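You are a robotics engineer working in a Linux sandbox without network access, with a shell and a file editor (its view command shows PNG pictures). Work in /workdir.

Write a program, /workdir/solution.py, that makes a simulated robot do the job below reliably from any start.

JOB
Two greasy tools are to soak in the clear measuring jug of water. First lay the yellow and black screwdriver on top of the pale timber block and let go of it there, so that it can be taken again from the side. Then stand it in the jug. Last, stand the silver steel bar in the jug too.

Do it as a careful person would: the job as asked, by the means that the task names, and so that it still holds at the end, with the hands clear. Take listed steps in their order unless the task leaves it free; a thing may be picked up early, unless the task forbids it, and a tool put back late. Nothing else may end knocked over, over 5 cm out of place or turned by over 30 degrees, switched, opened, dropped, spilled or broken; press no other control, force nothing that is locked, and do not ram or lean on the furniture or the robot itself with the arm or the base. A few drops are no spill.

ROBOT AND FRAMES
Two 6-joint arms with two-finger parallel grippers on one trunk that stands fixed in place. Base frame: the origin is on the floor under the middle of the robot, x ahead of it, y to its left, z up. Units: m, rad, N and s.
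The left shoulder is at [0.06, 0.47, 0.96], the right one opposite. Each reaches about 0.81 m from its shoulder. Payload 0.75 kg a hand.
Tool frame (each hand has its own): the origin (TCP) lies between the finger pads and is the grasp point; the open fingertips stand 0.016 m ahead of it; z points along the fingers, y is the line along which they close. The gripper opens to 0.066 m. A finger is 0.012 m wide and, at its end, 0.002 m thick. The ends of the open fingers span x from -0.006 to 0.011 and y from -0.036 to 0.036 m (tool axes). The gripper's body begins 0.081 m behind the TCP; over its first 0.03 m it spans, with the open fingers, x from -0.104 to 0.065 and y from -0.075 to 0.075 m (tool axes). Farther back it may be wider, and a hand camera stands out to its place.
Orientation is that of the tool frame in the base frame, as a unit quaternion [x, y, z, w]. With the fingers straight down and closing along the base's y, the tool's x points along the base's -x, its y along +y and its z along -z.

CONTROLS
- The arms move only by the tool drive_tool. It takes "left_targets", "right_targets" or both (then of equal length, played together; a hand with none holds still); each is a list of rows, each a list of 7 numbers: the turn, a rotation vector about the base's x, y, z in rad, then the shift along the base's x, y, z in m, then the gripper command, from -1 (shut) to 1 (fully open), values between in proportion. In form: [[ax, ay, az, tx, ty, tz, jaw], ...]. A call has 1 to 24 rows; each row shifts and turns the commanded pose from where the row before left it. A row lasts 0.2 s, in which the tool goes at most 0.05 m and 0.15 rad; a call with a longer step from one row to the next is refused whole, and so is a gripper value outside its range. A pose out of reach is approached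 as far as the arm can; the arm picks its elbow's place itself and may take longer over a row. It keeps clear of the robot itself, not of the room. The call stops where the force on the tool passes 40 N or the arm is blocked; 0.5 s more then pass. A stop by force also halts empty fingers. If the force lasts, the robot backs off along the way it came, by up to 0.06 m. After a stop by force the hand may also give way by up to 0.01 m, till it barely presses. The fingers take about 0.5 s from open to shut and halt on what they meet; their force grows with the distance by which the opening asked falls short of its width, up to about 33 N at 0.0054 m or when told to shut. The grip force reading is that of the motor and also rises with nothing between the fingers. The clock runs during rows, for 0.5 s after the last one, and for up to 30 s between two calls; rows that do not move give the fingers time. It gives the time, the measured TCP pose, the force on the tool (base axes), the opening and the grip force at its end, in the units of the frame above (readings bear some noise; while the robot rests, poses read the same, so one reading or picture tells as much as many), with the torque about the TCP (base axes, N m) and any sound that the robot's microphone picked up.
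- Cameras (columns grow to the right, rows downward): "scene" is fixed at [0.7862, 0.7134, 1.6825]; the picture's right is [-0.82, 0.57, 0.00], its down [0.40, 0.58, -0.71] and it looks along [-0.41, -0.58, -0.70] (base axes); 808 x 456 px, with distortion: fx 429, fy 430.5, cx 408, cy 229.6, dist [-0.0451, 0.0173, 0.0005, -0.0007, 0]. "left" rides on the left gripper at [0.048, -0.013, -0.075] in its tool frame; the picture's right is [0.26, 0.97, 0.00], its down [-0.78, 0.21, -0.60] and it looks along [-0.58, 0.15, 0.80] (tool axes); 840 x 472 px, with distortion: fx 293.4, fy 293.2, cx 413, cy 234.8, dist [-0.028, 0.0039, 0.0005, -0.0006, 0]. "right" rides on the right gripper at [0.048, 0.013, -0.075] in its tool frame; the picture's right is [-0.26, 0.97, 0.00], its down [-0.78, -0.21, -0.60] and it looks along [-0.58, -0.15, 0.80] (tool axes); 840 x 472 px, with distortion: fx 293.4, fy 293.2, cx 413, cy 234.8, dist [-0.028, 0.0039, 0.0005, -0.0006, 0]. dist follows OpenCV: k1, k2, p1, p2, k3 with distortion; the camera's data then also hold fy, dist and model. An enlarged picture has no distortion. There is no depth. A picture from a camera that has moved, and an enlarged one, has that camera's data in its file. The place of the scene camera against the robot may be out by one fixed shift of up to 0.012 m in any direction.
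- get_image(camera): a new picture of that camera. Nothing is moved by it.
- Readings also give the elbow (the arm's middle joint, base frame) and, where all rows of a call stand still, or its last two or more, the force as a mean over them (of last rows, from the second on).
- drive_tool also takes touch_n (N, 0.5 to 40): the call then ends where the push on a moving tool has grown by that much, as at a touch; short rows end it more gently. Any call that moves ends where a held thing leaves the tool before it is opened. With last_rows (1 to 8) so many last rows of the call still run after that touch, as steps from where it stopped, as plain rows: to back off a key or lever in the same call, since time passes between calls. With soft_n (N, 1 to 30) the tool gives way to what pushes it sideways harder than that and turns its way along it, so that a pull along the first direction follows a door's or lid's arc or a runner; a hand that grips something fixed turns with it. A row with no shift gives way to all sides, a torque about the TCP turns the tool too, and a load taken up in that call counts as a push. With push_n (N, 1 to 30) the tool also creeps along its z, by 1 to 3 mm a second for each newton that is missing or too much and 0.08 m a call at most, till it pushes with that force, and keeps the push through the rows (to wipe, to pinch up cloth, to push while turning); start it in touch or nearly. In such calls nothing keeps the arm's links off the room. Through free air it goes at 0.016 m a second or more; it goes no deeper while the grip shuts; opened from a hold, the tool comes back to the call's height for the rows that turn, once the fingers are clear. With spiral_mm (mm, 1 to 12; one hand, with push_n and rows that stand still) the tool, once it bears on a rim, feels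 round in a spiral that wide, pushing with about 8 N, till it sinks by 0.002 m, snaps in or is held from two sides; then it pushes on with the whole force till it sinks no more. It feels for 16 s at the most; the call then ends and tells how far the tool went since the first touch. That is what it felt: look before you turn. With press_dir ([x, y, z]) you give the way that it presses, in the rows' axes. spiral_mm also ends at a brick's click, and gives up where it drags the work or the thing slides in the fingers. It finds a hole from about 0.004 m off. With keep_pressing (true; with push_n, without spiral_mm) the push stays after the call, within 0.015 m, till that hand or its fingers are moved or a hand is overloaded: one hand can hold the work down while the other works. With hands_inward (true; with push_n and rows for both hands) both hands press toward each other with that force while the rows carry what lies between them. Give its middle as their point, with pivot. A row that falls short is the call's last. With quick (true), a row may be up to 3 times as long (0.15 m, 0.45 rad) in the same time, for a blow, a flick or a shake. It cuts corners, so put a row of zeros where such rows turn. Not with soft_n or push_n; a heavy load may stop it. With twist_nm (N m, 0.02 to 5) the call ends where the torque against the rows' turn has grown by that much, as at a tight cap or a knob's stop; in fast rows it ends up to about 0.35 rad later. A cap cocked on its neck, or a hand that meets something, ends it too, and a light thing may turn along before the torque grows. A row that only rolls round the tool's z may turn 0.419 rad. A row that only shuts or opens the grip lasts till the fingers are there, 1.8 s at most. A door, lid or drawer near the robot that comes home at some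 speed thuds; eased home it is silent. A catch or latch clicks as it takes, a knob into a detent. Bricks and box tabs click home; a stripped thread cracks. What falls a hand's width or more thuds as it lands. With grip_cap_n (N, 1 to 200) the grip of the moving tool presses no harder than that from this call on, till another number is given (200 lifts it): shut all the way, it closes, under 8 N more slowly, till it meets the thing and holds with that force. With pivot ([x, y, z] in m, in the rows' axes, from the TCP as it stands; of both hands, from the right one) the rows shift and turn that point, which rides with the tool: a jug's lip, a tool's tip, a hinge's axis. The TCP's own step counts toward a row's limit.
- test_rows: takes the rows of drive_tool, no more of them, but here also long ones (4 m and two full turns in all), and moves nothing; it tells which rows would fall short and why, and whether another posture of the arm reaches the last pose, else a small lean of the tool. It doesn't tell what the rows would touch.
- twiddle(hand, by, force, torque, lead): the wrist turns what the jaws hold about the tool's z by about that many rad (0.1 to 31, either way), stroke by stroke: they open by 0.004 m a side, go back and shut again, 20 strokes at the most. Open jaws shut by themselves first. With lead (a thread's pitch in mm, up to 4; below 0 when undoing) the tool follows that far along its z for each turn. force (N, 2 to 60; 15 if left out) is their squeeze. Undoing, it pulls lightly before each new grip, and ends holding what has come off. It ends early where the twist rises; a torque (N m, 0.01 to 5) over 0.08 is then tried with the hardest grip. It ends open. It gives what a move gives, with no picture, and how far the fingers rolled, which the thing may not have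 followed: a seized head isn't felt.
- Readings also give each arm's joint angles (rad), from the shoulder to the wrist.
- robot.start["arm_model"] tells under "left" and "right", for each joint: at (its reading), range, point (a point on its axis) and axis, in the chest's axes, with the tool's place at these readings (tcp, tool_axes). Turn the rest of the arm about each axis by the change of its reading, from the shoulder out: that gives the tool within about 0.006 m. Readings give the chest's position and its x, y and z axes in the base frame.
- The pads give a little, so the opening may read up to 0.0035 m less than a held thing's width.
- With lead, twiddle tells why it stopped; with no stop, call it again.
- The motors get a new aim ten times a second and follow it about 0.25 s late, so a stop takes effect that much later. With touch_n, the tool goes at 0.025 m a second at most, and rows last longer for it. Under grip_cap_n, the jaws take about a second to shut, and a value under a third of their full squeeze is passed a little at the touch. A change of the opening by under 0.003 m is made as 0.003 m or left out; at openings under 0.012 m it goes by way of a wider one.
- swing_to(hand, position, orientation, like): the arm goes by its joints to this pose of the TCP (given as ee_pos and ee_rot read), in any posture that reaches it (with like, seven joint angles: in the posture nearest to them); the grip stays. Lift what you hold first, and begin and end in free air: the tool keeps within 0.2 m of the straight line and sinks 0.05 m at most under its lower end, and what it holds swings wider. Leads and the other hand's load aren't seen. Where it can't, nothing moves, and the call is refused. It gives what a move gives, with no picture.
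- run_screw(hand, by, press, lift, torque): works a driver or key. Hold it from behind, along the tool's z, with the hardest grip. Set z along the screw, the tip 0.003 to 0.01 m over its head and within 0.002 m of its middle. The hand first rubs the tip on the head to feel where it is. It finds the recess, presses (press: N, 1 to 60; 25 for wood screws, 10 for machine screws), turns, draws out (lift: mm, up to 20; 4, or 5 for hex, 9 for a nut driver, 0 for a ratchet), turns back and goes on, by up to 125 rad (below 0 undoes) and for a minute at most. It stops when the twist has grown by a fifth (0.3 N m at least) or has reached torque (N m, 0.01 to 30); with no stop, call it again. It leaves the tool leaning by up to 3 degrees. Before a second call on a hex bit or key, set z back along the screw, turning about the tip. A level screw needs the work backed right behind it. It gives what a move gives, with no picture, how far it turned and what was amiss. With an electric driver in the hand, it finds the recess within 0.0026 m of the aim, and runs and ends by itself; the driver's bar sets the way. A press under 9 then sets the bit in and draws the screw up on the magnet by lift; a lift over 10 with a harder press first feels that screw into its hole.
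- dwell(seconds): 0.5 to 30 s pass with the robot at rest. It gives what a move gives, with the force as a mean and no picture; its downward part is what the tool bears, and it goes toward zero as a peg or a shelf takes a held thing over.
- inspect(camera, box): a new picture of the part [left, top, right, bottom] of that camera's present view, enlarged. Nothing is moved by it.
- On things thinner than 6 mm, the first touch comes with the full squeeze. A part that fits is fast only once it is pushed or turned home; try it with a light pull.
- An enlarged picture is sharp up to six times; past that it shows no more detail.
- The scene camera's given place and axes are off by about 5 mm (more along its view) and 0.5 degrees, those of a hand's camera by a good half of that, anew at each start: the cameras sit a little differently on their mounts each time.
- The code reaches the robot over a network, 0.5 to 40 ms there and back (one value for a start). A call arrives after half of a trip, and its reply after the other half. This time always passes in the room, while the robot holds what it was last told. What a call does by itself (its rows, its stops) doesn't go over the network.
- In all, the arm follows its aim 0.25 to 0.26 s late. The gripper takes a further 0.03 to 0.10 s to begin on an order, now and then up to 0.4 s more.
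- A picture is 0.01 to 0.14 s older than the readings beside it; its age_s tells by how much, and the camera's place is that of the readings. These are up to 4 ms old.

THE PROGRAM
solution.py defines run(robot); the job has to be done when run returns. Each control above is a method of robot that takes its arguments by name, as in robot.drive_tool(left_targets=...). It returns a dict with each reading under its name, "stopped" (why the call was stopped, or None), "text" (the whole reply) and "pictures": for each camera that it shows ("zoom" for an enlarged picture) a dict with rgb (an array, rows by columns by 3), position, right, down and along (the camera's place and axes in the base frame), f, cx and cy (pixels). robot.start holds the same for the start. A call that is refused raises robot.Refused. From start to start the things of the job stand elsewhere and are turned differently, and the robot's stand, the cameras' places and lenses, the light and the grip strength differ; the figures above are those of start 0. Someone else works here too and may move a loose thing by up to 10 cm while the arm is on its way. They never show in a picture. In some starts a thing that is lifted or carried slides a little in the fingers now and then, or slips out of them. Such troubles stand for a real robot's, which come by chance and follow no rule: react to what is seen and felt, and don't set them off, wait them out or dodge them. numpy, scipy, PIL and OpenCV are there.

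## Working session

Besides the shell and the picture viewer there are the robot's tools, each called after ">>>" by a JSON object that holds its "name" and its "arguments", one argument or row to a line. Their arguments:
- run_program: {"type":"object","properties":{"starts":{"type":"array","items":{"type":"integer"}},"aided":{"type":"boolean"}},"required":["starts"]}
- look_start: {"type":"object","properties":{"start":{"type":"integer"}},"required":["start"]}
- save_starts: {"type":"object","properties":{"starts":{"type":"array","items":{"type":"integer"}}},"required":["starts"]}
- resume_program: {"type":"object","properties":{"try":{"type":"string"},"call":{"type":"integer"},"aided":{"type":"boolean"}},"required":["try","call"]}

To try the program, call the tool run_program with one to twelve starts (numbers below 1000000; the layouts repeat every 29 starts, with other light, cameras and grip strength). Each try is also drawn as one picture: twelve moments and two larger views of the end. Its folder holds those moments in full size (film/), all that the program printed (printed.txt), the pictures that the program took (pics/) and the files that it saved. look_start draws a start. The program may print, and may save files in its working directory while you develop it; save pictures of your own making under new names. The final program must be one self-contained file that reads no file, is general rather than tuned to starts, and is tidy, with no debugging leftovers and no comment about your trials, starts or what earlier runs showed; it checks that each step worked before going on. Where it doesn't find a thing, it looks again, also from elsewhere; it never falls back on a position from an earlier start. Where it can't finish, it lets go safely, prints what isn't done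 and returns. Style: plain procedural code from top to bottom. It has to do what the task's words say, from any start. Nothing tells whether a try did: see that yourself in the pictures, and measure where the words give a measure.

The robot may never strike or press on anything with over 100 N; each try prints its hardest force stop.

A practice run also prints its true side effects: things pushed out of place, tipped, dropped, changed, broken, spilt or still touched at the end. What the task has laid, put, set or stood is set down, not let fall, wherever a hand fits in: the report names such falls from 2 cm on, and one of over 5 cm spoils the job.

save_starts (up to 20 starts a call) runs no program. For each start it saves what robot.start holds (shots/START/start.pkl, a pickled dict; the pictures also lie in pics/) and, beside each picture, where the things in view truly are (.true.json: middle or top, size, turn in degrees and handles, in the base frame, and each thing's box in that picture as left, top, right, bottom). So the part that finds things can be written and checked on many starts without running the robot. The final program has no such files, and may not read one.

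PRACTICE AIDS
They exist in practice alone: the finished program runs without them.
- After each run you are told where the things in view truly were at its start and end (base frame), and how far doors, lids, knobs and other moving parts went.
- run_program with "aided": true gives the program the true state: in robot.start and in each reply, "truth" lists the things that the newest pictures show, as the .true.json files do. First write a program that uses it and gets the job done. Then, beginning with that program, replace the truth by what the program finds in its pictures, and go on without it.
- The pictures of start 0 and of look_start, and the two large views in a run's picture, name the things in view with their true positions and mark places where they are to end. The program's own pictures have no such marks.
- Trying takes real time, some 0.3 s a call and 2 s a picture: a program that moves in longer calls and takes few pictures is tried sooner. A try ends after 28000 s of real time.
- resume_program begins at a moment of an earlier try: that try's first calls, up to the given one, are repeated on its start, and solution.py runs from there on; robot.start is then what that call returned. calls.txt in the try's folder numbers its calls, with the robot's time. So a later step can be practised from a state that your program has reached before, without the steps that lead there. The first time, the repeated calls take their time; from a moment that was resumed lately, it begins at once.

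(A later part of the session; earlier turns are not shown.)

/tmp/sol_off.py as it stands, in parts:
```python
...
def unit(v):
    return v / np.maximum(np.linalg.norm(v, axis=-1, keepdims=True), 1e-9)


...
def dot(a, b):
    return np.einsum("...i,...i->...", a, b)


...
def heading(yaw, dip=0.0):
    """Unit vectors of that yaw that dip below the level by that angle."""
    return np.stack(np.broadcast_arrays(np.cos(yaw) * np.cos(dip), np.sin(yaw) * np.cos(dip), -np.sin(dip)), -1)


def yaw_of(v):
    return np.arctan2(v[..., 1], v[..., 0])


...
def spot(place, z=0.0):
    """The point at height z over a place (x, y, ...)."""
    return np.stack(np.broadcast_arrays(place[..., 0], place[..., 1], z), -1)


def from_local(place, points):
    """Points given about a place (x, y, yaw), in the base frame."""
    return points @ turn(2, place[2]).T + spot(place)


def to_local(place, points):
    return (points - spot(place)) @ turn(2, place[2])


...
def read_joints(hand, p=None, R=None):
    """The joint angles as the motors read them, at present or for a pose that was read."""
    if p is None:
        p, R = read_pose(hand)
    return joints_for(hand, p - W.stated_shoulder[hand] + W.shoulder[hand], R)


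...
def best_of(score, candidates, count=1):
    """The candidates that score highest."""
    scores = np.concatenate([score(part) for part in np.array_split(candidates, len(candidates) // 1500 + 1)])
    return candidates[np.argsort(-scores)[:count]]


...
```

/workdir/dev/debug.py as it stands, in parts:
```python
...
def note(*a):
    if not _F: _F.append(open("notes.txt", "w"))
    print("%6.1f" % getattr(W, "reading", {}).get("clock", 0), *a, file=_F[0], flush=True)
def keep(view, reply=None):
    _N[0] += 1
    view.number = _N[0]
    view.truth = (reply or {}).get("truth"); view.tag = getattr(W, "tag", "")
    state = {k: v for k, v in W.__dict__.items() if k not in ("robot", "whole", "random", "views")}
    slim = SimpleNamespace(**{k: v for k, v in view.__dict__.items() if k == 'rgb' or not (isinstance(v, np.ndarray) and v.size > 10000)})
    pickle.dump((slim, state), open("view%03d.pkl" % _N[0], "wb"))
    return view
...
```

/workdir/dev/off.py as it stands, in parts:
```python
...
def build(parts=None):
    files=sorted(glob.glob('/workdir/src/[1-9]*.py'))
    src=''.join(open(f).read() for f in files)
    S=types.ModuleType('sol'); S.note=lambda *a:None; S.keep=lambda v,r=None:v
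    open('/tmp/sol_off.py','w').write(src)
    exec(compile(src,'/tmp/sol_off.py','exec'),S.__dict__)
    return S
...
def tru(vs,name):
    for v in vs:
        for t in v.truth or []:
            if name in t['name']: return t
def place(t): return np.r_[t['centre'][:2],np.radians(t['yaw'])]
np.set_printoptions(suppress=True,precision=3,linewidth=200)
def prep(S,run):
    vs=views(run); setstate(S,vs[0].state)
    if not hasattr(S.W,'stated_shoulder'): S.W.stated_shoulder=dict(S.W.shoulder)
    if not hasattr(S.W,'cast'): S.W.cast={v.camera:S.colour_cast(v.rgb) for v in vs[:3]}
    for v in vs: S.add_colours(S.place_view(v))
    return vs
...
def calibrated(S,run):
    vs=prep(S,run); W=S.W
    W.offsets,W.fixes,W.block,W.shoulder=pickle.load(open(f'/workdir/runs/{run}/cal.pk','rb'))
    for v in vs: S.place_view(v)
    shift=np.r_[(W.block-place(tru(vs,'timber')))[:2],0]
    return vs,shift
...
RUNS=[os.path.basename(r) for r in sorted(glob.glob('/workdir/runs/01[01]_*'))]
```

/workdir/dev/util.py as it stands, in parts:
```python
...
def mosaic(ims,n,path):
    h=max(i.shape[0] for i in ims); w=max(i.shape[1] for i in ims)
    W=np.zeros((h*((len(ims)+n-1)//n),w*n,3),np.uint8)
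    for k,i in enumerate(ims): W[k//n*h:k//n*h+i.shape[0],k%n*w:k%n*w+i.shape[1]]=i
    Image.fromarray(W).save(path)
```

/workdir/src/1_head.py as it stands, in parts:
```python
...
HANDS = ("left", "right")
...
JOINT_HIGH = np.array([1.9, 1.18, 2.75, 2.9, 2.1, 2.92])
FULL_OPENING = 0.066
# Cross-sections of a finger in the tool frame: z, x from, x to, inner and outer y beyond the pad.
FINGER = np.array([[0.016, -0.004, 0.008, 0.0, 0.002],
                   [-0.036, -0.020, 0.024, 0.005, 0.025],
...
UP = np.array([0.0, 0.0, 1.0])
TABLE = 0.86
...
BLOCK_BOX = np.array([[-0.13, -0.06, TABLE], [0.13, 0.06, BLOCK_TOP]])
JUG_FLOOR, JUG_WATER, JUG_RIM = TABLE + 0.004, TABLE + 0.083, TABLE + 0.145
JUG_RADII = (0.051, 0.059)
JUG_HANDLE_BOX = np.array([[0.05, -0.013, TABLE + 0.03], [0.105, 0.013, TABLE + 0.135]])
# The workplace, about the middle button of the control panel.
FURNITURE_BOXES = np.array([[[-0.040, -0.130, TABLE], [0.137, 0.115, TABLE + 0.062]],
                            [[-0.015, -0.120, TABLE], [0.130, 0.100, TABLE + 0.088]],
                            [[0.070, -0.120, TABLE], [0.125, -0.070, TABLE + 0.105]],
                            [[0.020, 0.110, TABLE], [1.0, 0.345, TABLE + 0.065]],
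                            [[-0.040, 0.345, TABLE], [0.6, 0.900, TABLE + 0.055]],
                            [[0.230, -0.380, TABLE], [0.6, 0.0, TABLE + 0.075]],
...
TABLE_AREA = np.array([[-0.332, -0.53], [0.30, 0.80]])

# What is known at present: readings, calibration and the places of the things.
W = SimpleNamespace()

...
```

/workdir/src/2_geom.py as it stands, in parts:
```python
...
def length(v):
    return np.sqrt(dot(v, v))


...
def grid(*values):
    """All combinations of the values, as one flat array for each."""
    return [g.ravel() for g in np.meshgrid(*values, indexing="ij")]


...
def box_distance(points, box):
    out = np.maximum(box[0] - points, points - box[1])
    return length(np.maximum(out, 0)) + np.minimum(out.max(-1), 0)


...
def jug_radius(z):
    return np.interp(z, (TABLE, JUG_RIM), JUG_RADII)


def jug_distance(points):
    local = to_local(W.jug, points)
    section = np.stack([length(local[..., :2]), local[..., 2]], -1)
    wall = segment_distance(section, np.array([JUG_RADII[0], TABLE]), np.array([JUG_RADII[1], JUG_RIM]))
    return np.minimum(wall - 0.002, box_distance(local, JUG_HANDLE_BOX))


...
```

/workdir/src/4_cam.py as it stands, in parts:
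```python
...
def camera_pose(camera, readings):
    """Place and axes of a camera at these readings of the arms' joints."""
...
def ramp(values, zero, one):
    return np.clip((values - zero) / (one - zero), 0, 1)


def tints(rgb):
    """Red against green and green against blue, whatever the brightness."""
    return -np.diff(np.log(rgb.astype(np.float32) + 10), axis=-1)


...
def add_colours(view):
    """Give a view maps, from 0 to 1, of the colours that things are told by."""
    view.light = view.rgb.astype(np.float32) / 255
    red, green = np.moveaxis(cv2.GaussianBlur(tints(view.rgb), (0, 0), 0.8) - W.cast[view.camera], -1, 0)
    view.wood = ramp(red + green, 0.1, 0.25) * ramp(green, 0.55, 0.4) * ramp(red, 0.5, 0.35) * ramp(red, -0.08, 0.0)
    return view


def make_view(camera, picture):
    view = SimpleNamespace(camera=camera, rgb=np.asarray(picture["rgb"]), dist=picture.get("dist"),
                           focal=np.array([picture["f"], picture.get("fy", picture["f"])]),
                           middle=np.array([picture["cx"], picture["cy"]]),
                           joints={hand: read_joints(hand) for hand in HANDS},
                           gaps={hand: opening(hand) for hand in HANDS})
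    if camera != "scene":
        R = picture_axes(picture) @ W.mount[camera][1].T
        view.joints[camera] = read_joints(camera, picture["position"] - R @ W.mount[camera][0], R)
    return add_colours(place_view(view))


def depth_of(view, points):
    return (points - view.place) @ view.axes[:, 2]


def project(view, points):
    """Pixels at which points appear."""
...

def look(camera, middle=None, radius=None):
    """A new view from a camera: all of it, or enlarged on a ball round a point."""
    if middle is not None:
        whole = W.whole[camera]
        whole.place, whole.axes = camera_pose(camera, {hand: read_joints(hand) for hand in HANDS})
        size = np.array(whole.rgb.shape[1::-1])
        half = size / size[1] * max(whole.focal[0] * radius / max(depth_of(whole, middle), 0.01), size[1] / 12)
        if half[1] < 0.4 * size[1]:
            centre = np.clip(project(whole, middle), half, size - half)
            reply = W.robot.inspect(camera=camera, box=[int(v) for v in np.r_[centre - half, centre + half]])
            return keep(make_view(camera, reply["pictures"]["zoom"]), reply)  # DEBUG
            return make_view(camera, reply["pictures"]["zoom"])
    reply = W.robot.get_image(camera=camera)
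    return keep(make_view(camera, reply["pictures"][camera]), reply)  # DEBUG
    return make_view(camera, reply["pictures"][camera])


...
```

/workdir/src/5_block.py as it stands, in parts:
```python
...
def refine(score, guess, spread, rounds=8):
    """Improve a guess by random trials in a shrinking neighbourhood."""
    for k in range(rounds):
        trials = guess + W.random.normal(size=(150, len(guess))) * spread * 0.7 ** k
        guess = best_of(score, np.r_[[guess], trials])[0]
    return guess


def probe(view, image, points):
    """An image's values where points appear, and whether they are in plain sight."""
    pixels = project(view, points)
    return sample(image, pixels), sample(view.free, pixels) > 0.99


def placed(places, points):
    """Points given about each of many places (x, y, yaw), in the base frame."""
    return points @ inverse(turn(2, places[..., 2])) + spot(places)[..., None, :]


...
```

View /workdir/pics/a.png

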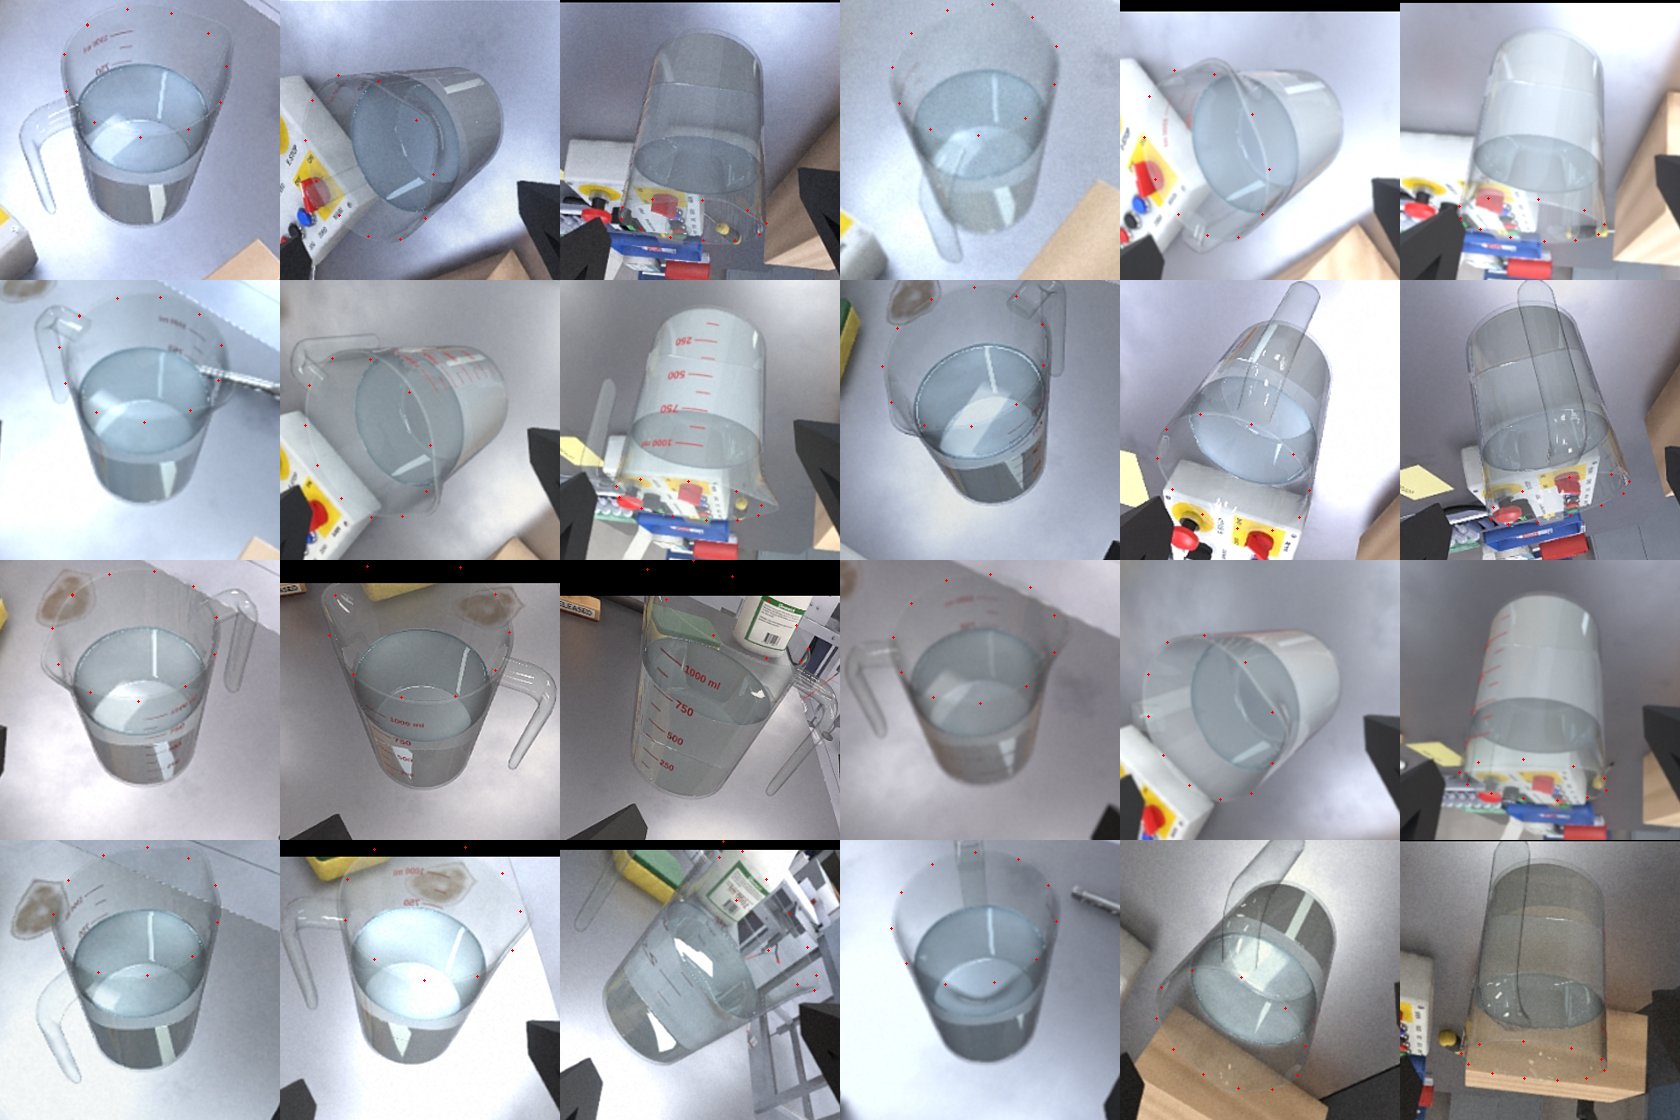

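```bash
cd /workdir && python3 - <<'E'
s=open('src/4_cam.py').read()
s=s.replace('''def make_view(camera, picture):''','''def edge_field(light):
    """For each pixel, the direction of the edges round it as a vector of twice their angle, 1 long where they are plain."""
    soft = cv2.GaussianBlur(light, (0, 0), 0.8)
    gx, gy = cv2.Sobel(soft, -1, 1, 0), cv2.Sobel(soft, -1, 0, 1)
    tensor = cv2.GaussianBlur(np.stack([dot(gy, gy) - dot(gx, gx), -2 * dot(gx, gy), dot(gx, gx) + dot(gy, gy)], -1), (0, 0), 1.2)
    noise = np.percentile(tensor[..., 2][(light.max(-1) > 0.3) & (light.max(-1) < 0.95)], 30)
    return tensor[..., :2] / (tensor[..., 2:] + 5 * noise + 0.004)


def make_view(camera, picture):''')
s=s.replace("    view.wood =","    view.edges = edge_field(view.light)\n    view.wood =")
a=s.index("def look("); b=s.index("    reply = W.robot.get_image")
s=s[:a]+'''def look(camera, middle=None):
    """A new view from a camera: all of it, or the part round a point, enlarged to show millimetres."""
    if middle is not None:
        whole = W.whole[camera]
        whole.place, whole.axes = camera_pose(camera, {hand: read_joints(hand) for hand in HANDS})
        zoom = depth_of(whole, middle) / whole.focal[0] / PIXEL
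        if zoom > 1.5:
            size = np.array(whole.rgb.shape[1::-1])
            half = size / 2 / zoom
            centre = np.clip(project(whole, middle), half, size - half)
            reply = W.robot.inspect(camera=camera, box=[int(v) for v in np.r_[centre - half, centre + half]])
            return keep(make_view(camera, reply["pictures"]["zoom"]), reply)  # DEBUG
            return make_view(camera, reply["pictures"]["zoom"])
'''+s[b:]
open('src/4_cam.py','w').write(s)
s=open('src/1_head.py').read()
s=s.replace("FULL_OPENING = 0.066\n","FULL_OPENING = 0.066\nPIXEL = 0.0009\n")
open('src/1_head.py','w').write(s)
s=open('src/5_block.py').read()
s=s.replace('''def placed(''','''def edge_match(view, points, directions):
    """How well, from -1 to 1, the edges at points run in those directions, and whether the points are in plain sight."""
    field, seen = probe(view, view.edges, points)
    x, y = np.moveaxis(unit(project(view, points + 0.001 * directions) - project(view, points)), -1, 0)
    return field[..., 0] * (x * x - y * y) + field[..., 1] * 2 * x * y, seen


def placed(''')
open('src/5_block.py','w').write(s)
s=open('dev/off.py').read()
s=s.replace("    for v in vs: S.add_colours","""    for v in vs:
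        if v.dist is None and run<'011':
            k=min(1,abs((.88-v.place[2])/v.axes[2,2])/v.focal[0]/S.PIXEL)
            v.rgb=cv2.resize(v.rgb,None,fx=k,fy=k,interpolation=cv2.INTER_LINEAR); v.focal=v.focal*k; v.middle=(v.middle+.5)*k-.5
    for v in vs: S.add_colours""")
open('dev/off.py','w').write(s)
E
cd dev; rm -f ../pics/a.png; cat > t_jug0.py <<'E'
from off import *
S=build(); W=S.W; ims=[]; A=0;B=0;C=0;H=0;H2=0
r,z=np.meshgrid(np.arange(.04,.07,.0005),np.arange(.16,-.01,-.0005))
hr,hz=np.meshgrid(np.arange(-.09,.125,.0005),np.arange(.16,-.01,-.0005))
tx,ty=np.meshgrid(np.arange(-.085,.085,.0005),np.arange(-.085,.085,.0005))
for run in RUNS:
    vs,sh=calibrated(S,run); t=tru(vs,'jug'); J=place(t)+sh; J[:2]-=.0175*S.heading(J[2])[:2]
    jv=[v for v in vs if v.tag=='jug']
    a=np.linspace(0,2*np.pi,40,endpoint=False); o=[]
    for v in jv:
        g=cv2.GaussianBlur(v.light,(0,0),.7); G=np.hypot(cv2.Sobel(g,-1,1,0),cv2.Sobel(g,-1,0,1)).sum(-1); G=G/(G+.3)
        def sc(X):
            P=np.concatenate([S.spot(X,.86+zz)[:,None]+rr*S.heading(a) for zz,rr in((.145,.059),(.087,.0545))],1); m,seen=S.edge_match(v,P,np.tile(S.heading(a+np.pi/2),(2,1))); return (m*seen).mean(1)
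        X=S.refine(sc,J[:2],.003); o.append((X-J[:2])*1000)
        P=S.spot(X)+r[...,None,None]*S.heading(a)+(z+.86)[...,None,None]*S.UP
        m,seen=S.edge_match(v,P,S.heading(a+np.pi/2)); A=A+(np.maximum(m,0)*S.probe(v,G,P)[0]).mean(-1)
        side=S.heading(S.yaw_of(S.spot(X)-v.place)+np.pi/2)
        for sg in(1,-1): B=B+S.probe(v,G,S.spot(X)+sg*r[...,None]*side+(z+.86)[...,None]*S.UP)[0]
        if abs(side@S.heading(J[2]))>.8: H=H+S.probe(v,G,S.spot(X)+hr[...,None]*S.heading(J[2])+(hz+.86)[...,None]*S.UP)[0]
        C=C+S.probe(v,G,S.from_local(np.r_[X,J[2]],np.stack([tx,ty,0*tx+1.005],-1)))[0]
    print(run,np.round(o,1).tolist())
mosaic([cv2.cvtColor(cv2.resize(np.hstack([(255*M/M.max()).astype(np.uint8) for M in(A,B,H,C[:A.shape[0]])]),None,fx=2,fy=2),cv2.COLOR_GRAY2RGB)],1,'/workdir/pics/a.png')
for lo,hi in((.13,.16),(.07,.1),(-.01,.01)):
    k=np.argmax(np.where((z>lo)&(z<hi),A,0)); print(r.ravel()[k],z.ravel()[k])
print([(round(z[k,0],3),round(r[0,B[k-10:k+10].mean(0).argmax()],4)) for k in range(50,320,40)])
E
python3 t_jug0.py
```

```text
010_start0 [[3.7, 3.0], [7.7, -6.9], [14.8, -11.0], [2.7, 6.8], [1.1, 7.1]]
010_start1 [[-1.4, 2.3], [3.1, -2.0], [9.6, -5.4], [1.2, 6.5], [4.2, 17.9]]
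010_start10 [[2.9, 2.9], [0.0, -6.2], [1.8, -12.7], [3.0, -1.4], [3.9, 10.7]]
010_start13 [[-0.7, 0.1], [-3.2, -1.3], [15.4, -7.6], [-0.2, -2.5], [0.7, 11.2]]
010_start2 [[-0.1, -0.1], [5.4, -4.7], [2.3, -11.8], [3.8, -2.8], [9.7, -6.6]]
010_start3 [[0.3, 1.4], [5.3, -0.0], [4.2, -10.2], [3.3, 5.3], [0.5, 0.5]]
010_start6 [[1.6, -1.9], [1.6, -4.2], [7.2, -4.9], [6.5, -1.0], [13.2, -6.6]]
010_start7 [[-7.9, -1.2], [0.2, -1.3], [17.3, -11.9], [-3.3, 3.0], [-7.7, 11.2]]
0.06050000000000002 0.141
0.055000000000000014 0.08899999999999994
0.05150000000000001 -1.3877787807814457e-16
[(np.float64(0.135), np.float64(0.0615)), (np.float64(0.115), np.float64(0.06)), (np.float64(0.095), np.float64(0.058)), (np.float64(0.075), np.float64(0.057)), (np.float64(0.055), np.float64(0.0555)), (np.float64(0.035), np.float64(0.0545)), (np.float64(0.015), np.float64(0.0535))]
```

View /workdir/pics/a.png

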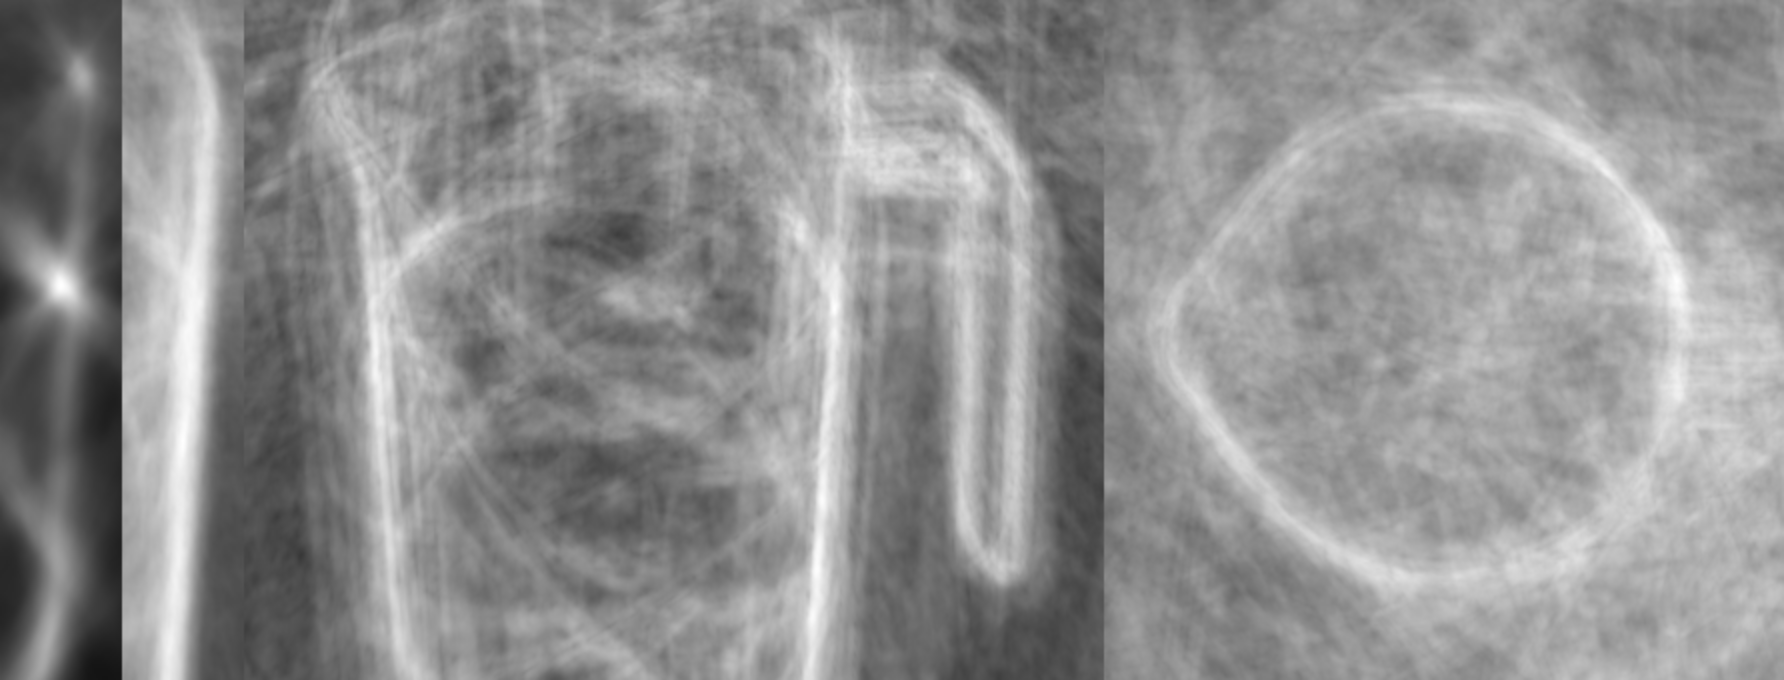

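```bash
cd /workdir/dev; cat > t_jug1.py <<'E'
from off import *
S=build(); W=S.W
for run in RUNS:
    vs,sh=calibrated(S,run); t=tru(vs,'jug'); J=place(t)+sh; J[:2]-=.0175*S.heading(J[2])[:2]
    jv=[v for v in vs if v.tag=='jug']
    a=np.linspace(0,2*np.pi,60,endpoint=False); o=[]
    for v in jv:
        g=cv2.GaussianBlur(v.light,(0,0),.7); G=np.hypot(cv2.Sobel(g,-1,1,0),cv2.Sobel(g,-1,0,1)).sum(-1); v.G=G/(G+.3)
    for z,r,aa in((.091,.055,a),(.145,.059,J[2]+np.linspace(-2.2,2.2,60))):
        def sc(X):
            s=0
            for v in jv:
                P=S.spot(X,.86+X[:,2])[:,None]+X[:,3,None,None]*S.heading(aa); m,seen=S.edge_match(v,P,S.heading(aa+np.pi/2)); s=s+(m*seen*S.probe(v,v.G,P)[0]).mean(1)
            return s
        X=S.refine(sc,np.r_[J[:2],z,r],.002); o.append(np.r_[S.to_local(J,S.spot(X))[:2],X[2:]]*1000)
    print(run,np.round(o,1).tolist())
E
python3 t_jug1.py
```

```text
010_start0 [[1.4, 0.2, 97.1, 53.5], [3.6, -0.4, 144.8, 60.2]]
010_start1 [[2.9, -0.4, 95.2, 54.2], [3.2, -0.2, 144.4, 59.0]]
010_start10 [[-0.4, -3.5, 95.3, 53.7], [1.0, -1.8, 147.3, 59.8]]
010_start13 [[2.0, 0.4, 94.7, 54.0], [1.4, -0.0, 144.8, 59.8]]
010_start2 [[1.8, 1.4, 92.2, 54.4], [1.1, 1.9, 143.3, 59.8]]
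010_start3 [[3.1, 0.3, 96.0, 53.4], [3.6, 0.1, 146.0, 58.1]]
010_start6 [[2.0, 0.1, 93.8, 54.1], [1.2, -0.1, 144.1, 59.9]]
010_start7 [[2.0, -0.8, 95.5, 54.1], [2.1, -0.9, 145.2, 59.7]]
```

```bash
cd /workdir/dev; rm -f ../pics/a.png; cat > t_tool0.py <<'E'
from off import *
S=build(); W=S.W; ims=[]
u,w=np.meshgrid(np.arange(-.12,.12,.0008),np.arange(-.035,.035,.0008))
for run in RUNS:
    vs,sh=calibrated(S,run)
    for n in('screwd','bar'):
        t=tru(vs,n); c=np.array(t['centre'])+sh; d=S.heading(np.radians(t['yaw']))
        for v in [v for v in vs if v.tag==n]:
            side=S.unit(np.cross(d,c-v.place)); im=S.probe(v,v.rgb,c+u[...,None]*d+w[...,None]*side)[0].copy()
            im[:3,::25]=(255,0,0); im[44,:4]=(255,0,0); ims.append(im)
mosaic(ims,6,'/workdir/pics/a.png')
E
python3 t_tool0.py
```

```text
(no output)
```

View /workdir/pics/a.png

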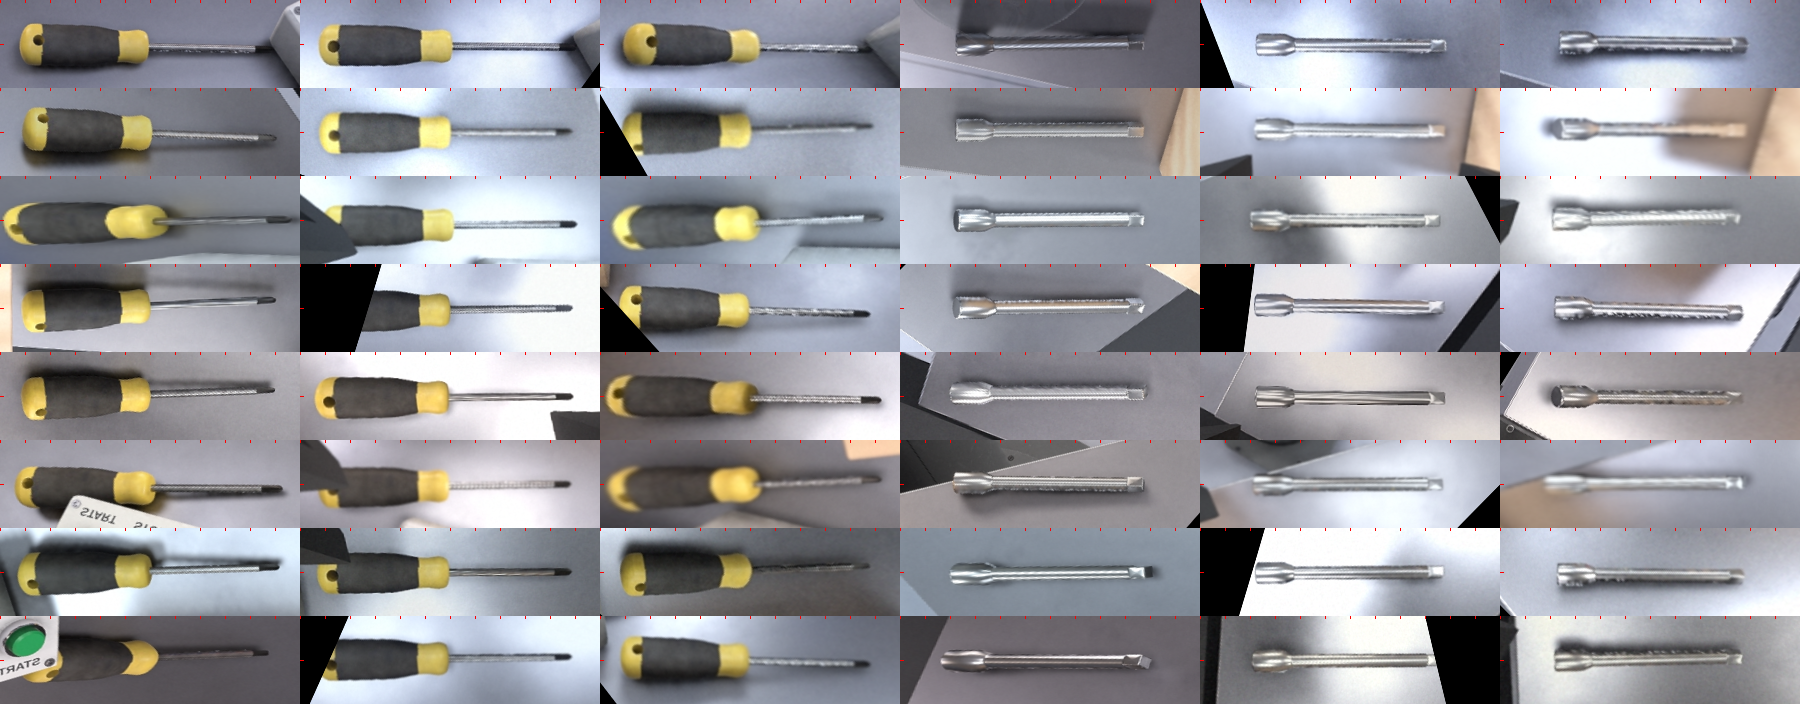

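```bash
cd /workdir && python3 - <<'E'
s=open('src/1_head.py').read()
a=s.index("JUG_FLOOR"); b=s.index("# The workplace")
s=s[:a]+'''JUG_FLOOR, JUG_WATER, JUG_RIM = TABLE + 0.004, TABLE + 0.095, TABLE + 0.145
JUG_RADII, JUG_SPOUT = (0.0505, 0.0585), 0.011
JUG_HANDLE_BOX = np.array([[0.058, -0.012, TABLE + 0.015], [0.104, 0.012, TABLE + 0.135]])
'''+s[b:]
s=s.replace('''
# What is known''','''# The panel's coloured parts: x, y, height, and their tints.
PANEL_MARKS = np.array([[0.0, -0.042, 0.074, -0.6, -0.8], [0.0, 0.042, 0.074, 1.0, 0.0], [0.0, 0.084, 0.074, -0.9, 0.4],
                        [0.006, -0.094, 0.078, 1.0, 0.0], [0.098, -0.094, 0.098, 1.0, 0.0],
                        [-0.014, -0.072, 0.063, 0.15, 1.0], [-0.014, -0.116, 0.063, 0.15, 1.0],
                        [0.038, -0.072, 0.063, 0.15, 1.0], [0.038, -0.116, 0.063, 0.15, 1.0]])

# The tools are measured from their middles along their axes. A profile gives the radius, and rods
# (from, to, radius) cover the tool. Marks tell its looks: what is to be seen, with which weight,
# from where to where along it, and how far to either side.
TOOLS = {
    "screwdriver": SimpleNamespace(
        profile=([-0.102, -0.097, -0.088, -0.05, -0.025, -0.003, 0.002, 0.102],
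                 [0.008, 0.0135, 0.0165, 0.0165, 0.013, 0.0125, 0.0032, 0.0032]),
        rods=[(-0.088, -0.012, 0.017), (0.0, 0.1, 0.004)], height=0.015,
        marks=[("yellow", 0.3, -0.018, -0.003, (0.003, 0.009)), ("yellow", 0.2, -0.100, -0.091, (0.004, 0.009)),
               ("yellow", -0.3, -0.080, -0.030, (0.004, 0.011)), ("yellow", -0.2, -0.02, 0.0, (0.016, 0.02)),
               ("yellow", -0.1, -0.114, -0.106, (0.003, 0.008)), ("dark", 0.15, -0.080, -0.030, (0.004, 0.011)),
               ("lengthwise", 0.1, -0.088, -0.045, (0.0165,)), ("lengthwise", 0.25, 0.012, 0.096, (0.0025,))]),
    "bar": SimpleNamespace(
        profile=([-0.075, -0.05, -0.042, 0.075], [0.009, 0.009, 0.006, 0.006]),
        rods=[(-0.069, -0.05, 0.009), (-0.05, 0.071, 0.006)], height=0.008,
        marks=[("lengthwise", 0.55, -0.04, 0.07, (0.0055,)), ("lengthwise", 0.25, -0.07, 0.06, (0.002,)),
               ("lengthwise", 0.2, -0.072, -0.052, (0.009,)), ("lengthwise", -0.35, -0.04, 0.07, (0.012, 0.016)),
               ("lengthwise", -0.2, -0.088, -0.076, (0.002, 0.006)), ("lengthwise", -0.2, 0.076, 0.088, (0.001, 0.004))]),
}

# What is known''')
open('src/1_head.py','w').write(s)
s=open('src/4_cam.py').read()
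s=s.replace('''    red, green = np.moveaxis(cv2.GaussianBlur(tints(view.rgb), (0, 0), 0.8) - W.cast[view.camera], -1, 0)
    view.edges = edge_field(view.light)
''','''    view.edges = edge_field(view.light)
    view.tint = cv2.GaussianBlur(tints(view.rgb), (0, 0), 0.8) - W.cast[view.camera]
    red, green = view.tint[..., 0], view.tint[..., 1]
    view.yellow = ramp(green, 0.33, 0.5) * ramp(np.abs(red - 0.1), 0.3, 0.2)
    view.dark = ramp(view.light.max(-1), 0.7, 0.4) * ramp(length(view.tint), 0.35, 0.2)
''')
open('src/4_cam.py','w').write(s)
E
cat > src/6_spot.py <<'E'


# ---------------------------------------------------------------- telling the things in pictures


def seen_mean(values, seen):
    """The mean of the values that were seen; it fades where most were not."""
    return (values * seen).sum(-1) / np.maximum(seen.sum(-1), 0.6 * seen.shape[-1])


def panel_score(views, places):
    points = spot(places, TABLE)[..., None, :] + PANEL_MARKS[:, :3]
    matches = []
    for view in views:
        tint, seen = probe(view, view.tint, points)
        matches.append(seen * ramp(dot(unit(tint), unit(PANEL_MARKS[:, 3:])), 0.75, 0.92) * ramp(length(tint), 0.2, 0.5))
    return (0.8 * np.max(matches, 0) + 0.2 * np.mean(matches, 0)).mean(-1)


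def spot_panel(views):
    """The control panel's place, or None."""
    places = np.stack(grid(np.arange(0.35, 0.85, 0.003), np.arange(-0.1, 0.55, 0.003), 0.0), -1)
    place = np.median(best_of(lambda some: panel_score(views, some), places, 7), 0)
    note("panel", place, panel_score(views, place))  # DEBUG
    return place if panel_score(views, place) > 0.55 else None


def jug_score(view, places):
    """How well the water's edge, the rim, the near half of the foot and the two sides show."""
    axis = spot(places)[..., None, :]
    near = yaw_of(view.place - axis)
    parts = []
    for z, half_arc, count in ((JUG_WATER, 3.04, 30), (JUG_RIM, 3.0, 20), (TABLE + 0.001, 1.1, 9)):
        angles = near + np.linspace(-half_arc, half_arc, count)
        radius = jug_radius(z) + (-0.0015 if z == JUG_WATER else 0.001)
        parts.append(edge_match(view, axis + z * UP + radius * heading(angles), heading(angles + np.pi / 2)))
    side, z = grid((-1, 1), np.linspace(TABLE + 0.015, JUG_RIM - 0.02, 7))
    outward = heading(near + side * np.arccos(np.minimum(0.056 / length((view.place - axis)[..., :2]), 1)))
    parts.append(edge_match(view, axis + z[:, None] * UP + (jug_radius(z)[:, None] + 0.001) * outward, UP + 0.055 * outward))
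    return seen_mean(*np.concatenate(parts, -1))


def handle_score(view, places):
    """How well the jug's handle and spout show."""
    side, z = grid((-1, 1), np.linspace(TABLE + 0.025, TABLE + 0.11, 8))
    middles = placed(places, np.c_[0 * z + 0.096, 0 * z, z])
    across = unit(np.cross(UP, middles - view.place))
    half_width = 0.0105 - 0.004 * dot(across, heading(places[..., 2:])) ** 2
    handle = edge_match(view, middles + (side * half_width)[..., None] * across, UP)
    angles = np.linspace(-0.6, 0.6, 10)
    lip = placed(places, JUG_RIM * UP - (JUG_RADII[1] + spout_bulge(angles))[:, None] * heading(angles))
    return seen_mean(*np.concatenate([handle, edge_match(view, lip, unit(np.gradient(lip, axis=-2)))], -1))


def spot_jug(views, near=None):
    """The jug's place and the yaw of its handle, or None."""
    def score(places):
        return np.mean([jug_score(view, places) for view in views], 0)

    middle, reach = ((0.5, -0.08), 0.34) if near is None else (near[:2], 0.14)
    places = middle + np.stack(grid(*[np.arange(-reach, reach, 0.004)] * 2), -1)
    place = refine(score, best_of(score, places)[0], 0.002, 4)
    note("jug", place, [round(float(jug_score(view, place)), 2) for view in views])  # DEBUG
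    if score(place) < 0.25:
        return None
    turned = np.stack(grid(*place, np.arange(0, 2 * np.pi, 0.02)), -1)
    return best_of(lambda some: np.sum([handle_score(view, some) for view in views], 0), turned)[0]


def tool_score(view, name, middles, directions):
    """How much a view looks like the tool at each of these places, about 1 at best."""
    toward = view.place - middles
    side = unit(np.cross(directions, toward))
    axes = np.stack([directions + 0 * side, side, np.cross(side, directions)], -2)
    total = 0
    for kind, weight, first, last, offsets in TOOLS[name].marks:
        s, offset, sign = grid(np.linspace(first, last, 3 + int((last - first) / 0.012)), offsets, (-1, 1))
        bulge = np.sqrt(np.maximum(np.interp(s, *TOOLS[name].profile) ** 2 - offset ** 2, 0))
        points = middles[..., None, :] + np.c_[s, sign * offset, bulge] @ axes
        if kind == "lengthwise":
            total = total + weight * seen_mean(*edge_match(view, points, directions[..., None, :]))
        else:
            total = total + weight * seen_mean(*probe(view, getattr(view, kind), points))
    return total


def as_lie(values):
    """A tool's middle and direction from x, y, z, yaw and dip."""
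    return values[..., :3], heading(values[..., 3], values[..., 4])


def bare_table(view):
    """A copy of a view in which the block, the jug and the panel count as hidden."""
    corners = np.stack(grid((0, 1), (0, 1), (0, 1)), -1), np.arange(3)
    angle, z = grid(np.arange(0, 6.2, 0.4), (TABLE, JUG_RIM))
    bare = SimpleNamespace(**{**vars(view), "free": view.free.copy()})
    for place, points in ((W.block, BLOCK_BOX[corners]), (W.panel, FURNITURE_BOXES[0][corners]),
                          (W.jug, spot(jug_radius(z)[:, None] * heading(angle), z))):
        points = from_local(place, points)
        if depth_of(view, points).min() > 0.02:
            cv2.fillConvexPoly(bare.free, cv2.convexHull(project(view, points).astype(np.int32)), 0)
    return bare


def tool_guesses(view, name, level, near):
    """Places (x, y, z, yaw, dip) at which a view hints at the tool lying at that level."""
    low, high = W.panel[:2] + TABLE_AREA if near is None else (near[:2] - 0.16, near[:2] + 0.16)
    points = np.stack(grid(*map(np.arange, low - 0.02, high, (0.003, 0.003)), level + TOOLS[name].height), -1)
    if level > TABLE:
        points = points[box_distance(to_local(W.block, points), BLOCK_BOX) < 0.04]
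    hint, seen = probe(view, length(view.edges) if name == "bar" else view.yellow, points)
    k, yaw = grid(np.flatnonzero(seen & (hint > 0.5)), np.arange(0, 2 * np.pi, 0.07))
    guesses = np.c_[points[k] + 0.01 * heading(yaw), yaw, 0 * yaw]
    if name == "bar":
        for s in (-0.01, 0.045, -0.055):
            middles, directions = as_lie(guesses)
            guesses = guesses[edge_match(view, middles + s * directions, directions)[0] > 0.25]
    else:
        middles, directions = as_lie(guesses)
        guesses = guesses[probe(view, view.dark, middles - 0.045 * directions)[0] > 0.3]
    return guesses


def spot_tool(views, name, level, near=None):
    """The best match for the tool lying at that level, led by the first view: its score and its lie."""
    views = [bare_table(view) if level == TABLE else view for view in views]

    def first_score(values):
        return tool_score(views[0], name, *as_lie(values))

    guesses = tool_guesses(views[0], name, level, near)
    if not len(guesses):
        return 0.0, None
    guesses, matches = best_of(first_score, guesses, 2000), []
    while len(guesses) and len(matches) < 4:
        matches.append(refine(first_score, guesses[0], np.array([0.003, 0.003, 0, 0.04, 0]), 5))
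        alike = (length(guesses[:, :2] - guesses[0, :2]) < 0.04) & (np.cos(guesses[:, 3] - guesses[0, 3]) > 0.8)
        guesses = guesses[~alike]
    W.matches = [(m, first_score(m)) for m in matches]  # DEBUG
    best = best_of(first_score, np.array(matches))[0]
    return first_score(best), as_lie(best)
E
python3 - <<'E'
s=open('/workdir/src/2_geom.py').read()
s=s.replace('''def jug_distance(''','''def spout_bulge(angle):
    """How far the rim stands out at that angle from the spout."""
    return JUG_SPOUT * np.exp(-(angle / 0.42) ** 2)


def jug_distance(''')
open('/workdir/src/2_geom.py','w').write(s)
E
cat > dev/t_spot.py <<'E'
from off import *
S=build(); W=S.W; ims=[]
L=[]; S.note=lambda *a:L.append(a)
wrap=lambda a:np.degrees((a+np.pi)%(2*np.pi)-np.pi)
for run in RUNS:
    vs,sh=calibrated(S,run); t=tru(vs,'jug'); J=place(t)+sh; J[:2]-=.0155*S.heading(J[2])[:2]
    sv=[v for v in vs if v.tag=='parked'][0]; print(run)
    t0=time.time(); W.panel=S.spot_panel([sv]); print(' panel',(L[-1][1]-tru(vs,'jog')['centre']-sh)[:2]*1000,'%.2f'%L[-1][2],'%.1fs'%(time.time()-t0))
    jv=[v for v in vs if v.tag=='jug']; o=''
    for V in [[sv]]+[[v] for v in jv[:4]]+[[jv[0],jv[3]]]:
        t0=time.time(); j=S.spot_jug(V); o+=' | %s %s %s'%(((L[-1][1]-J[:2])*1000).round(),None if j is None else round(wrap(j[2]-J[2])),L[-1][2])
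    print(' jug',o,'%.1fs'%(time.time()-t0)); W.jug=J
    for n,name in(('screwd','screwdriver'),('bar','bar')):
        t=tru(vs,n); c=np.array(t['centre'])+sh; o=''
        for v in [sv]+[v for v in vs if v.tag==n]:
            t0=time.time(); s,lie=S.spot_tool([v],name,S.TABLE)
            if lie is None: o+=' | none'; continue
            f=max([x for m,x in W.matches if S.length(m[:3]-c)>.03]+[0])
            o+=' | %.2f(%.2f) %s %d %.1fs'%(s,f,(S.to_local(place(t)+sh,lie[0])[:2]*1000).round(),wrap(S.yaw_of(lie[1])-np.radians(t['yaw'])),time.time()-t0)
        print(' ',n,o)
E
cd dev; python3 t_spot.py
```

```text
010_start0
 panel [-0.887 -1.751] 1.00 0.1s
 jug  | [ 2. -2.] -142 [0.59] | [2. 1.] 2 [0.75] | [ 1. -5.] -2 [0.72] | [ -0. -10.] -141 [0.49] | [1. 2.] 27 [0.64] | [1. 1.] 14 [0.74, 0.62] 1.5s
  screwd  | 0.85(0.63) [-2.  3.] 1 0.4s | 0.93(0.66) [-1.  5.] 2 0.4s | 0.98(0.67) [2. 2.] 0 0.2s | 0.91(0.70) [0. 1.] 0 0.2s
  bar  | 0.91(0.91) [ -94. -695.] 15 7.0s | 0.88(0.68) [-1. -2.] 0 0.6s | 1.00(0.67) [1. 2.] 0 0.5s | 0.82(0.81) [-1.  7.] 176 7.8s
010_start1
 panel [-3.641 -4.241] 1.00 0.1s
 jug  | [2. 0.] -11 [0.74] | [2. 1.] 1 [0.77] | [-1.  0.] 0 [0.68] | [ 63. 242.] 48 [0.39] | [-0.  2.] -1 [0.65] | [1. 1.] 0 [0.76, 0.63] 1.6s
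  screwd  | 0.87(0.64) [-0.  1.] 0 0.5s | 0.90(0.66) [-0.  2.] 2 0.3s | 0.93(0.62) [-0.  0.] 0 0.2s | 0.92(0.69) [-3. -2.] -1 0.2s
  bar  | 1.02(1.02) [ 697. -334.] -88 13.7s | 0.91(0.75) [-1. -2.] 3 0.3s | 0.95(0.57) [-1. -3.] 1 0.4s | 1.03(0.81) [-0. -2.] 0 12.8s
010_start10
 panel [-4.125  2.93 ] 1.00 0.1s
 jug  | [0. 1.] 1 [0.65] | [1. 1.] 0 [0.76] | [-2. -5.] 1 [0.71] | [-1. -8.] -5 [0.76] | [-2. -4.] -1 [0.59] | [-0. -1.] 0 [0.71, 0.53] 1.7s
  screwd  | 0.71(0.40) [ 2. -2.] -2 0.6s | 0.89(0.45) [-0.  1.] -1 0.5s | 0.80(0.51) [2. 4.] 0 0.2s | 0.93(0.60) [0. 2.] -2 0.3s
  bar  | 0.90(0.90) [377. 424.] 64 19.5s | 0.88(0.41) [-3. -2.] 0 0.3s | 0.98(0.53) [-4. -0.] 0 0.5s | 0.85(0.72) [-4. -7.] 3 2.5s
010_start13
 panel [0.65  1.817] 1.00 0.1s
 jug  | [ 1. -1.] -2 [0.65] | [ 0. -0.] -2 [0.69] | [-1. -1.] -2 [0.72] | [ 2. -3.] 5 [0.44] | [1. 1.] 0 [0.67] | [0. 1.] -1 [0.69, 0.66] 1.6s
  screwd  | 0.90(0.63) [-1. -3.] -4 0.4s | 0.96(0.66) [-1. -3.] -3 0.3s | 0.76(0.00) [-1.  2.] -1 0.2s | 0.91(0.66) [-3.  1.] 0 0.8s
  bar  | 0.98(0.98) [ -49. -582.] -62 7.9s | 0.85(0.47) [-2. -4.] -3 0.3s | 1.01(0.76) [-1.  0.] 3 0.5s | 0.85(0.79) [-1.  8.] 1 21.1s
010_start2
 panel [2.623 1.517] 1.00 0.1s
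 jug  | [4. 0.] 0 [0.64] | [3. 1.] 0 [0.7] | [ 2. -1.] 2 [0.72] | [ 1. -2.] -13 [0.7] | [-2. -1.] 1 [0.67] | [2. 1.] 0 [0.66, 0.59] 1.1s
  screwd  | 0.90(0.61) [-2. -1.] -2 0.4s | 0.94(0.63) [-1. -1.] -1 0.5s | 0.99(0.60) [-1.  1.] 0 0.2s | 0.90(0.52) [-1.  2.] 0 0.6s
  bar  | 0.82(0.82) [ 572. -161.] 19 4.8s | 0.90(0.58) [-1. -2.] 0 0.2s | 0.92(0.61) [-11.  -0.] 0 0.3s | 0.86(0.86) [ 401. -422.] 46 20.9s
010_start3
 panel [-0.429 -1.739] 1.00 0.0s
 jug  | [-2. -1.] 2 [0.73] | [ 0. -0.] 3 [0.76] | [-0. -2.] 0 [0.61] | [2. 0.] 2 [0.67] | [1. 3.] 0 [0.66] | [0. 0.] 1 [0.75, 0.62] 1.4s
  screwd  | 0.90(0.55) [3. 4.] 1 0.6s | 0.95(0.61) [-0.  4.] 3 0.2s | 0.84(0.57) [-2.  2.] -1 0.6s | 0.89(0.59) [ 0. -0.] -1 0.4s
  bar  | 0.95(0.95) [-421.  596.] 81 17.1s | 0.74(0.64) [-2. -2.] -175 0.3s | 0.96(0.71) [-1.  1.] -1 0.4s | 0.81(0.81) [-471.  723.] -21 2.6s
010_start6
 panel [-2.316  1.102] 0.90 0.1s
 jug  | [ 0. -3.] -1 [0.65] | [-1.  0.] 0 [0.85] | [-0. -1.] 0 [0.72] | [ 1. -2.] 51 [0.53] | [1. 2.] -1 [0.68] | [0. 0.] 0 [0.84, 0.68] 1.5s
  screwd  | 0.92(0.62) [-1. -2.] -2 0.3s | 0.93(0.59) [ 4. -2.] 0 0.2s | 0.96(0.67) [-1.  1.] -1 0.2s | 0.85(0.62) [-2. -2.] -2 0.4s
  bar  | 1.00(1.00) [ 219. -669.] 47 10.5s | 0.96(0.70) [2. 1.] 0 0.2s | 0.94(0.71) [0. 1.] 0 0.4s | 0.75(0.75) [ 698. -505.] 31 29.1s
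010_start7
 panel [0.273 2.595] 1.00 0.1s
 jug  | [-4. -1.] 0 [0.7] | [-2.  0.] 0 [0.77] | [-2. -0.] 0 [0.7] | [ 3. -3.] -108 [0.62] | [-1.  0.] -1 [0.65] | [-2.  0.] 0 [0.77, 0.64] 1.6s
  screwd  | 0.66(0.56) [-7. -2.] -4 0.6s | 0.71(0.49) [-6. -5.] -5 0.5s | 0.87(0.63) [ 0. -2.] -3 0.1s | 0.87(0.66) [-2.  1.] 1 0.3s
  bar  | 0.80(0.77) [-4. -4.] 0 3.4s | 0.92(0.47) [-3.  2.] 1 0.3s | 0.98(0.68) [-2.  0.] 0 0.4s | 0.79(0.73) [-1. -5.] 3 12.4s
```

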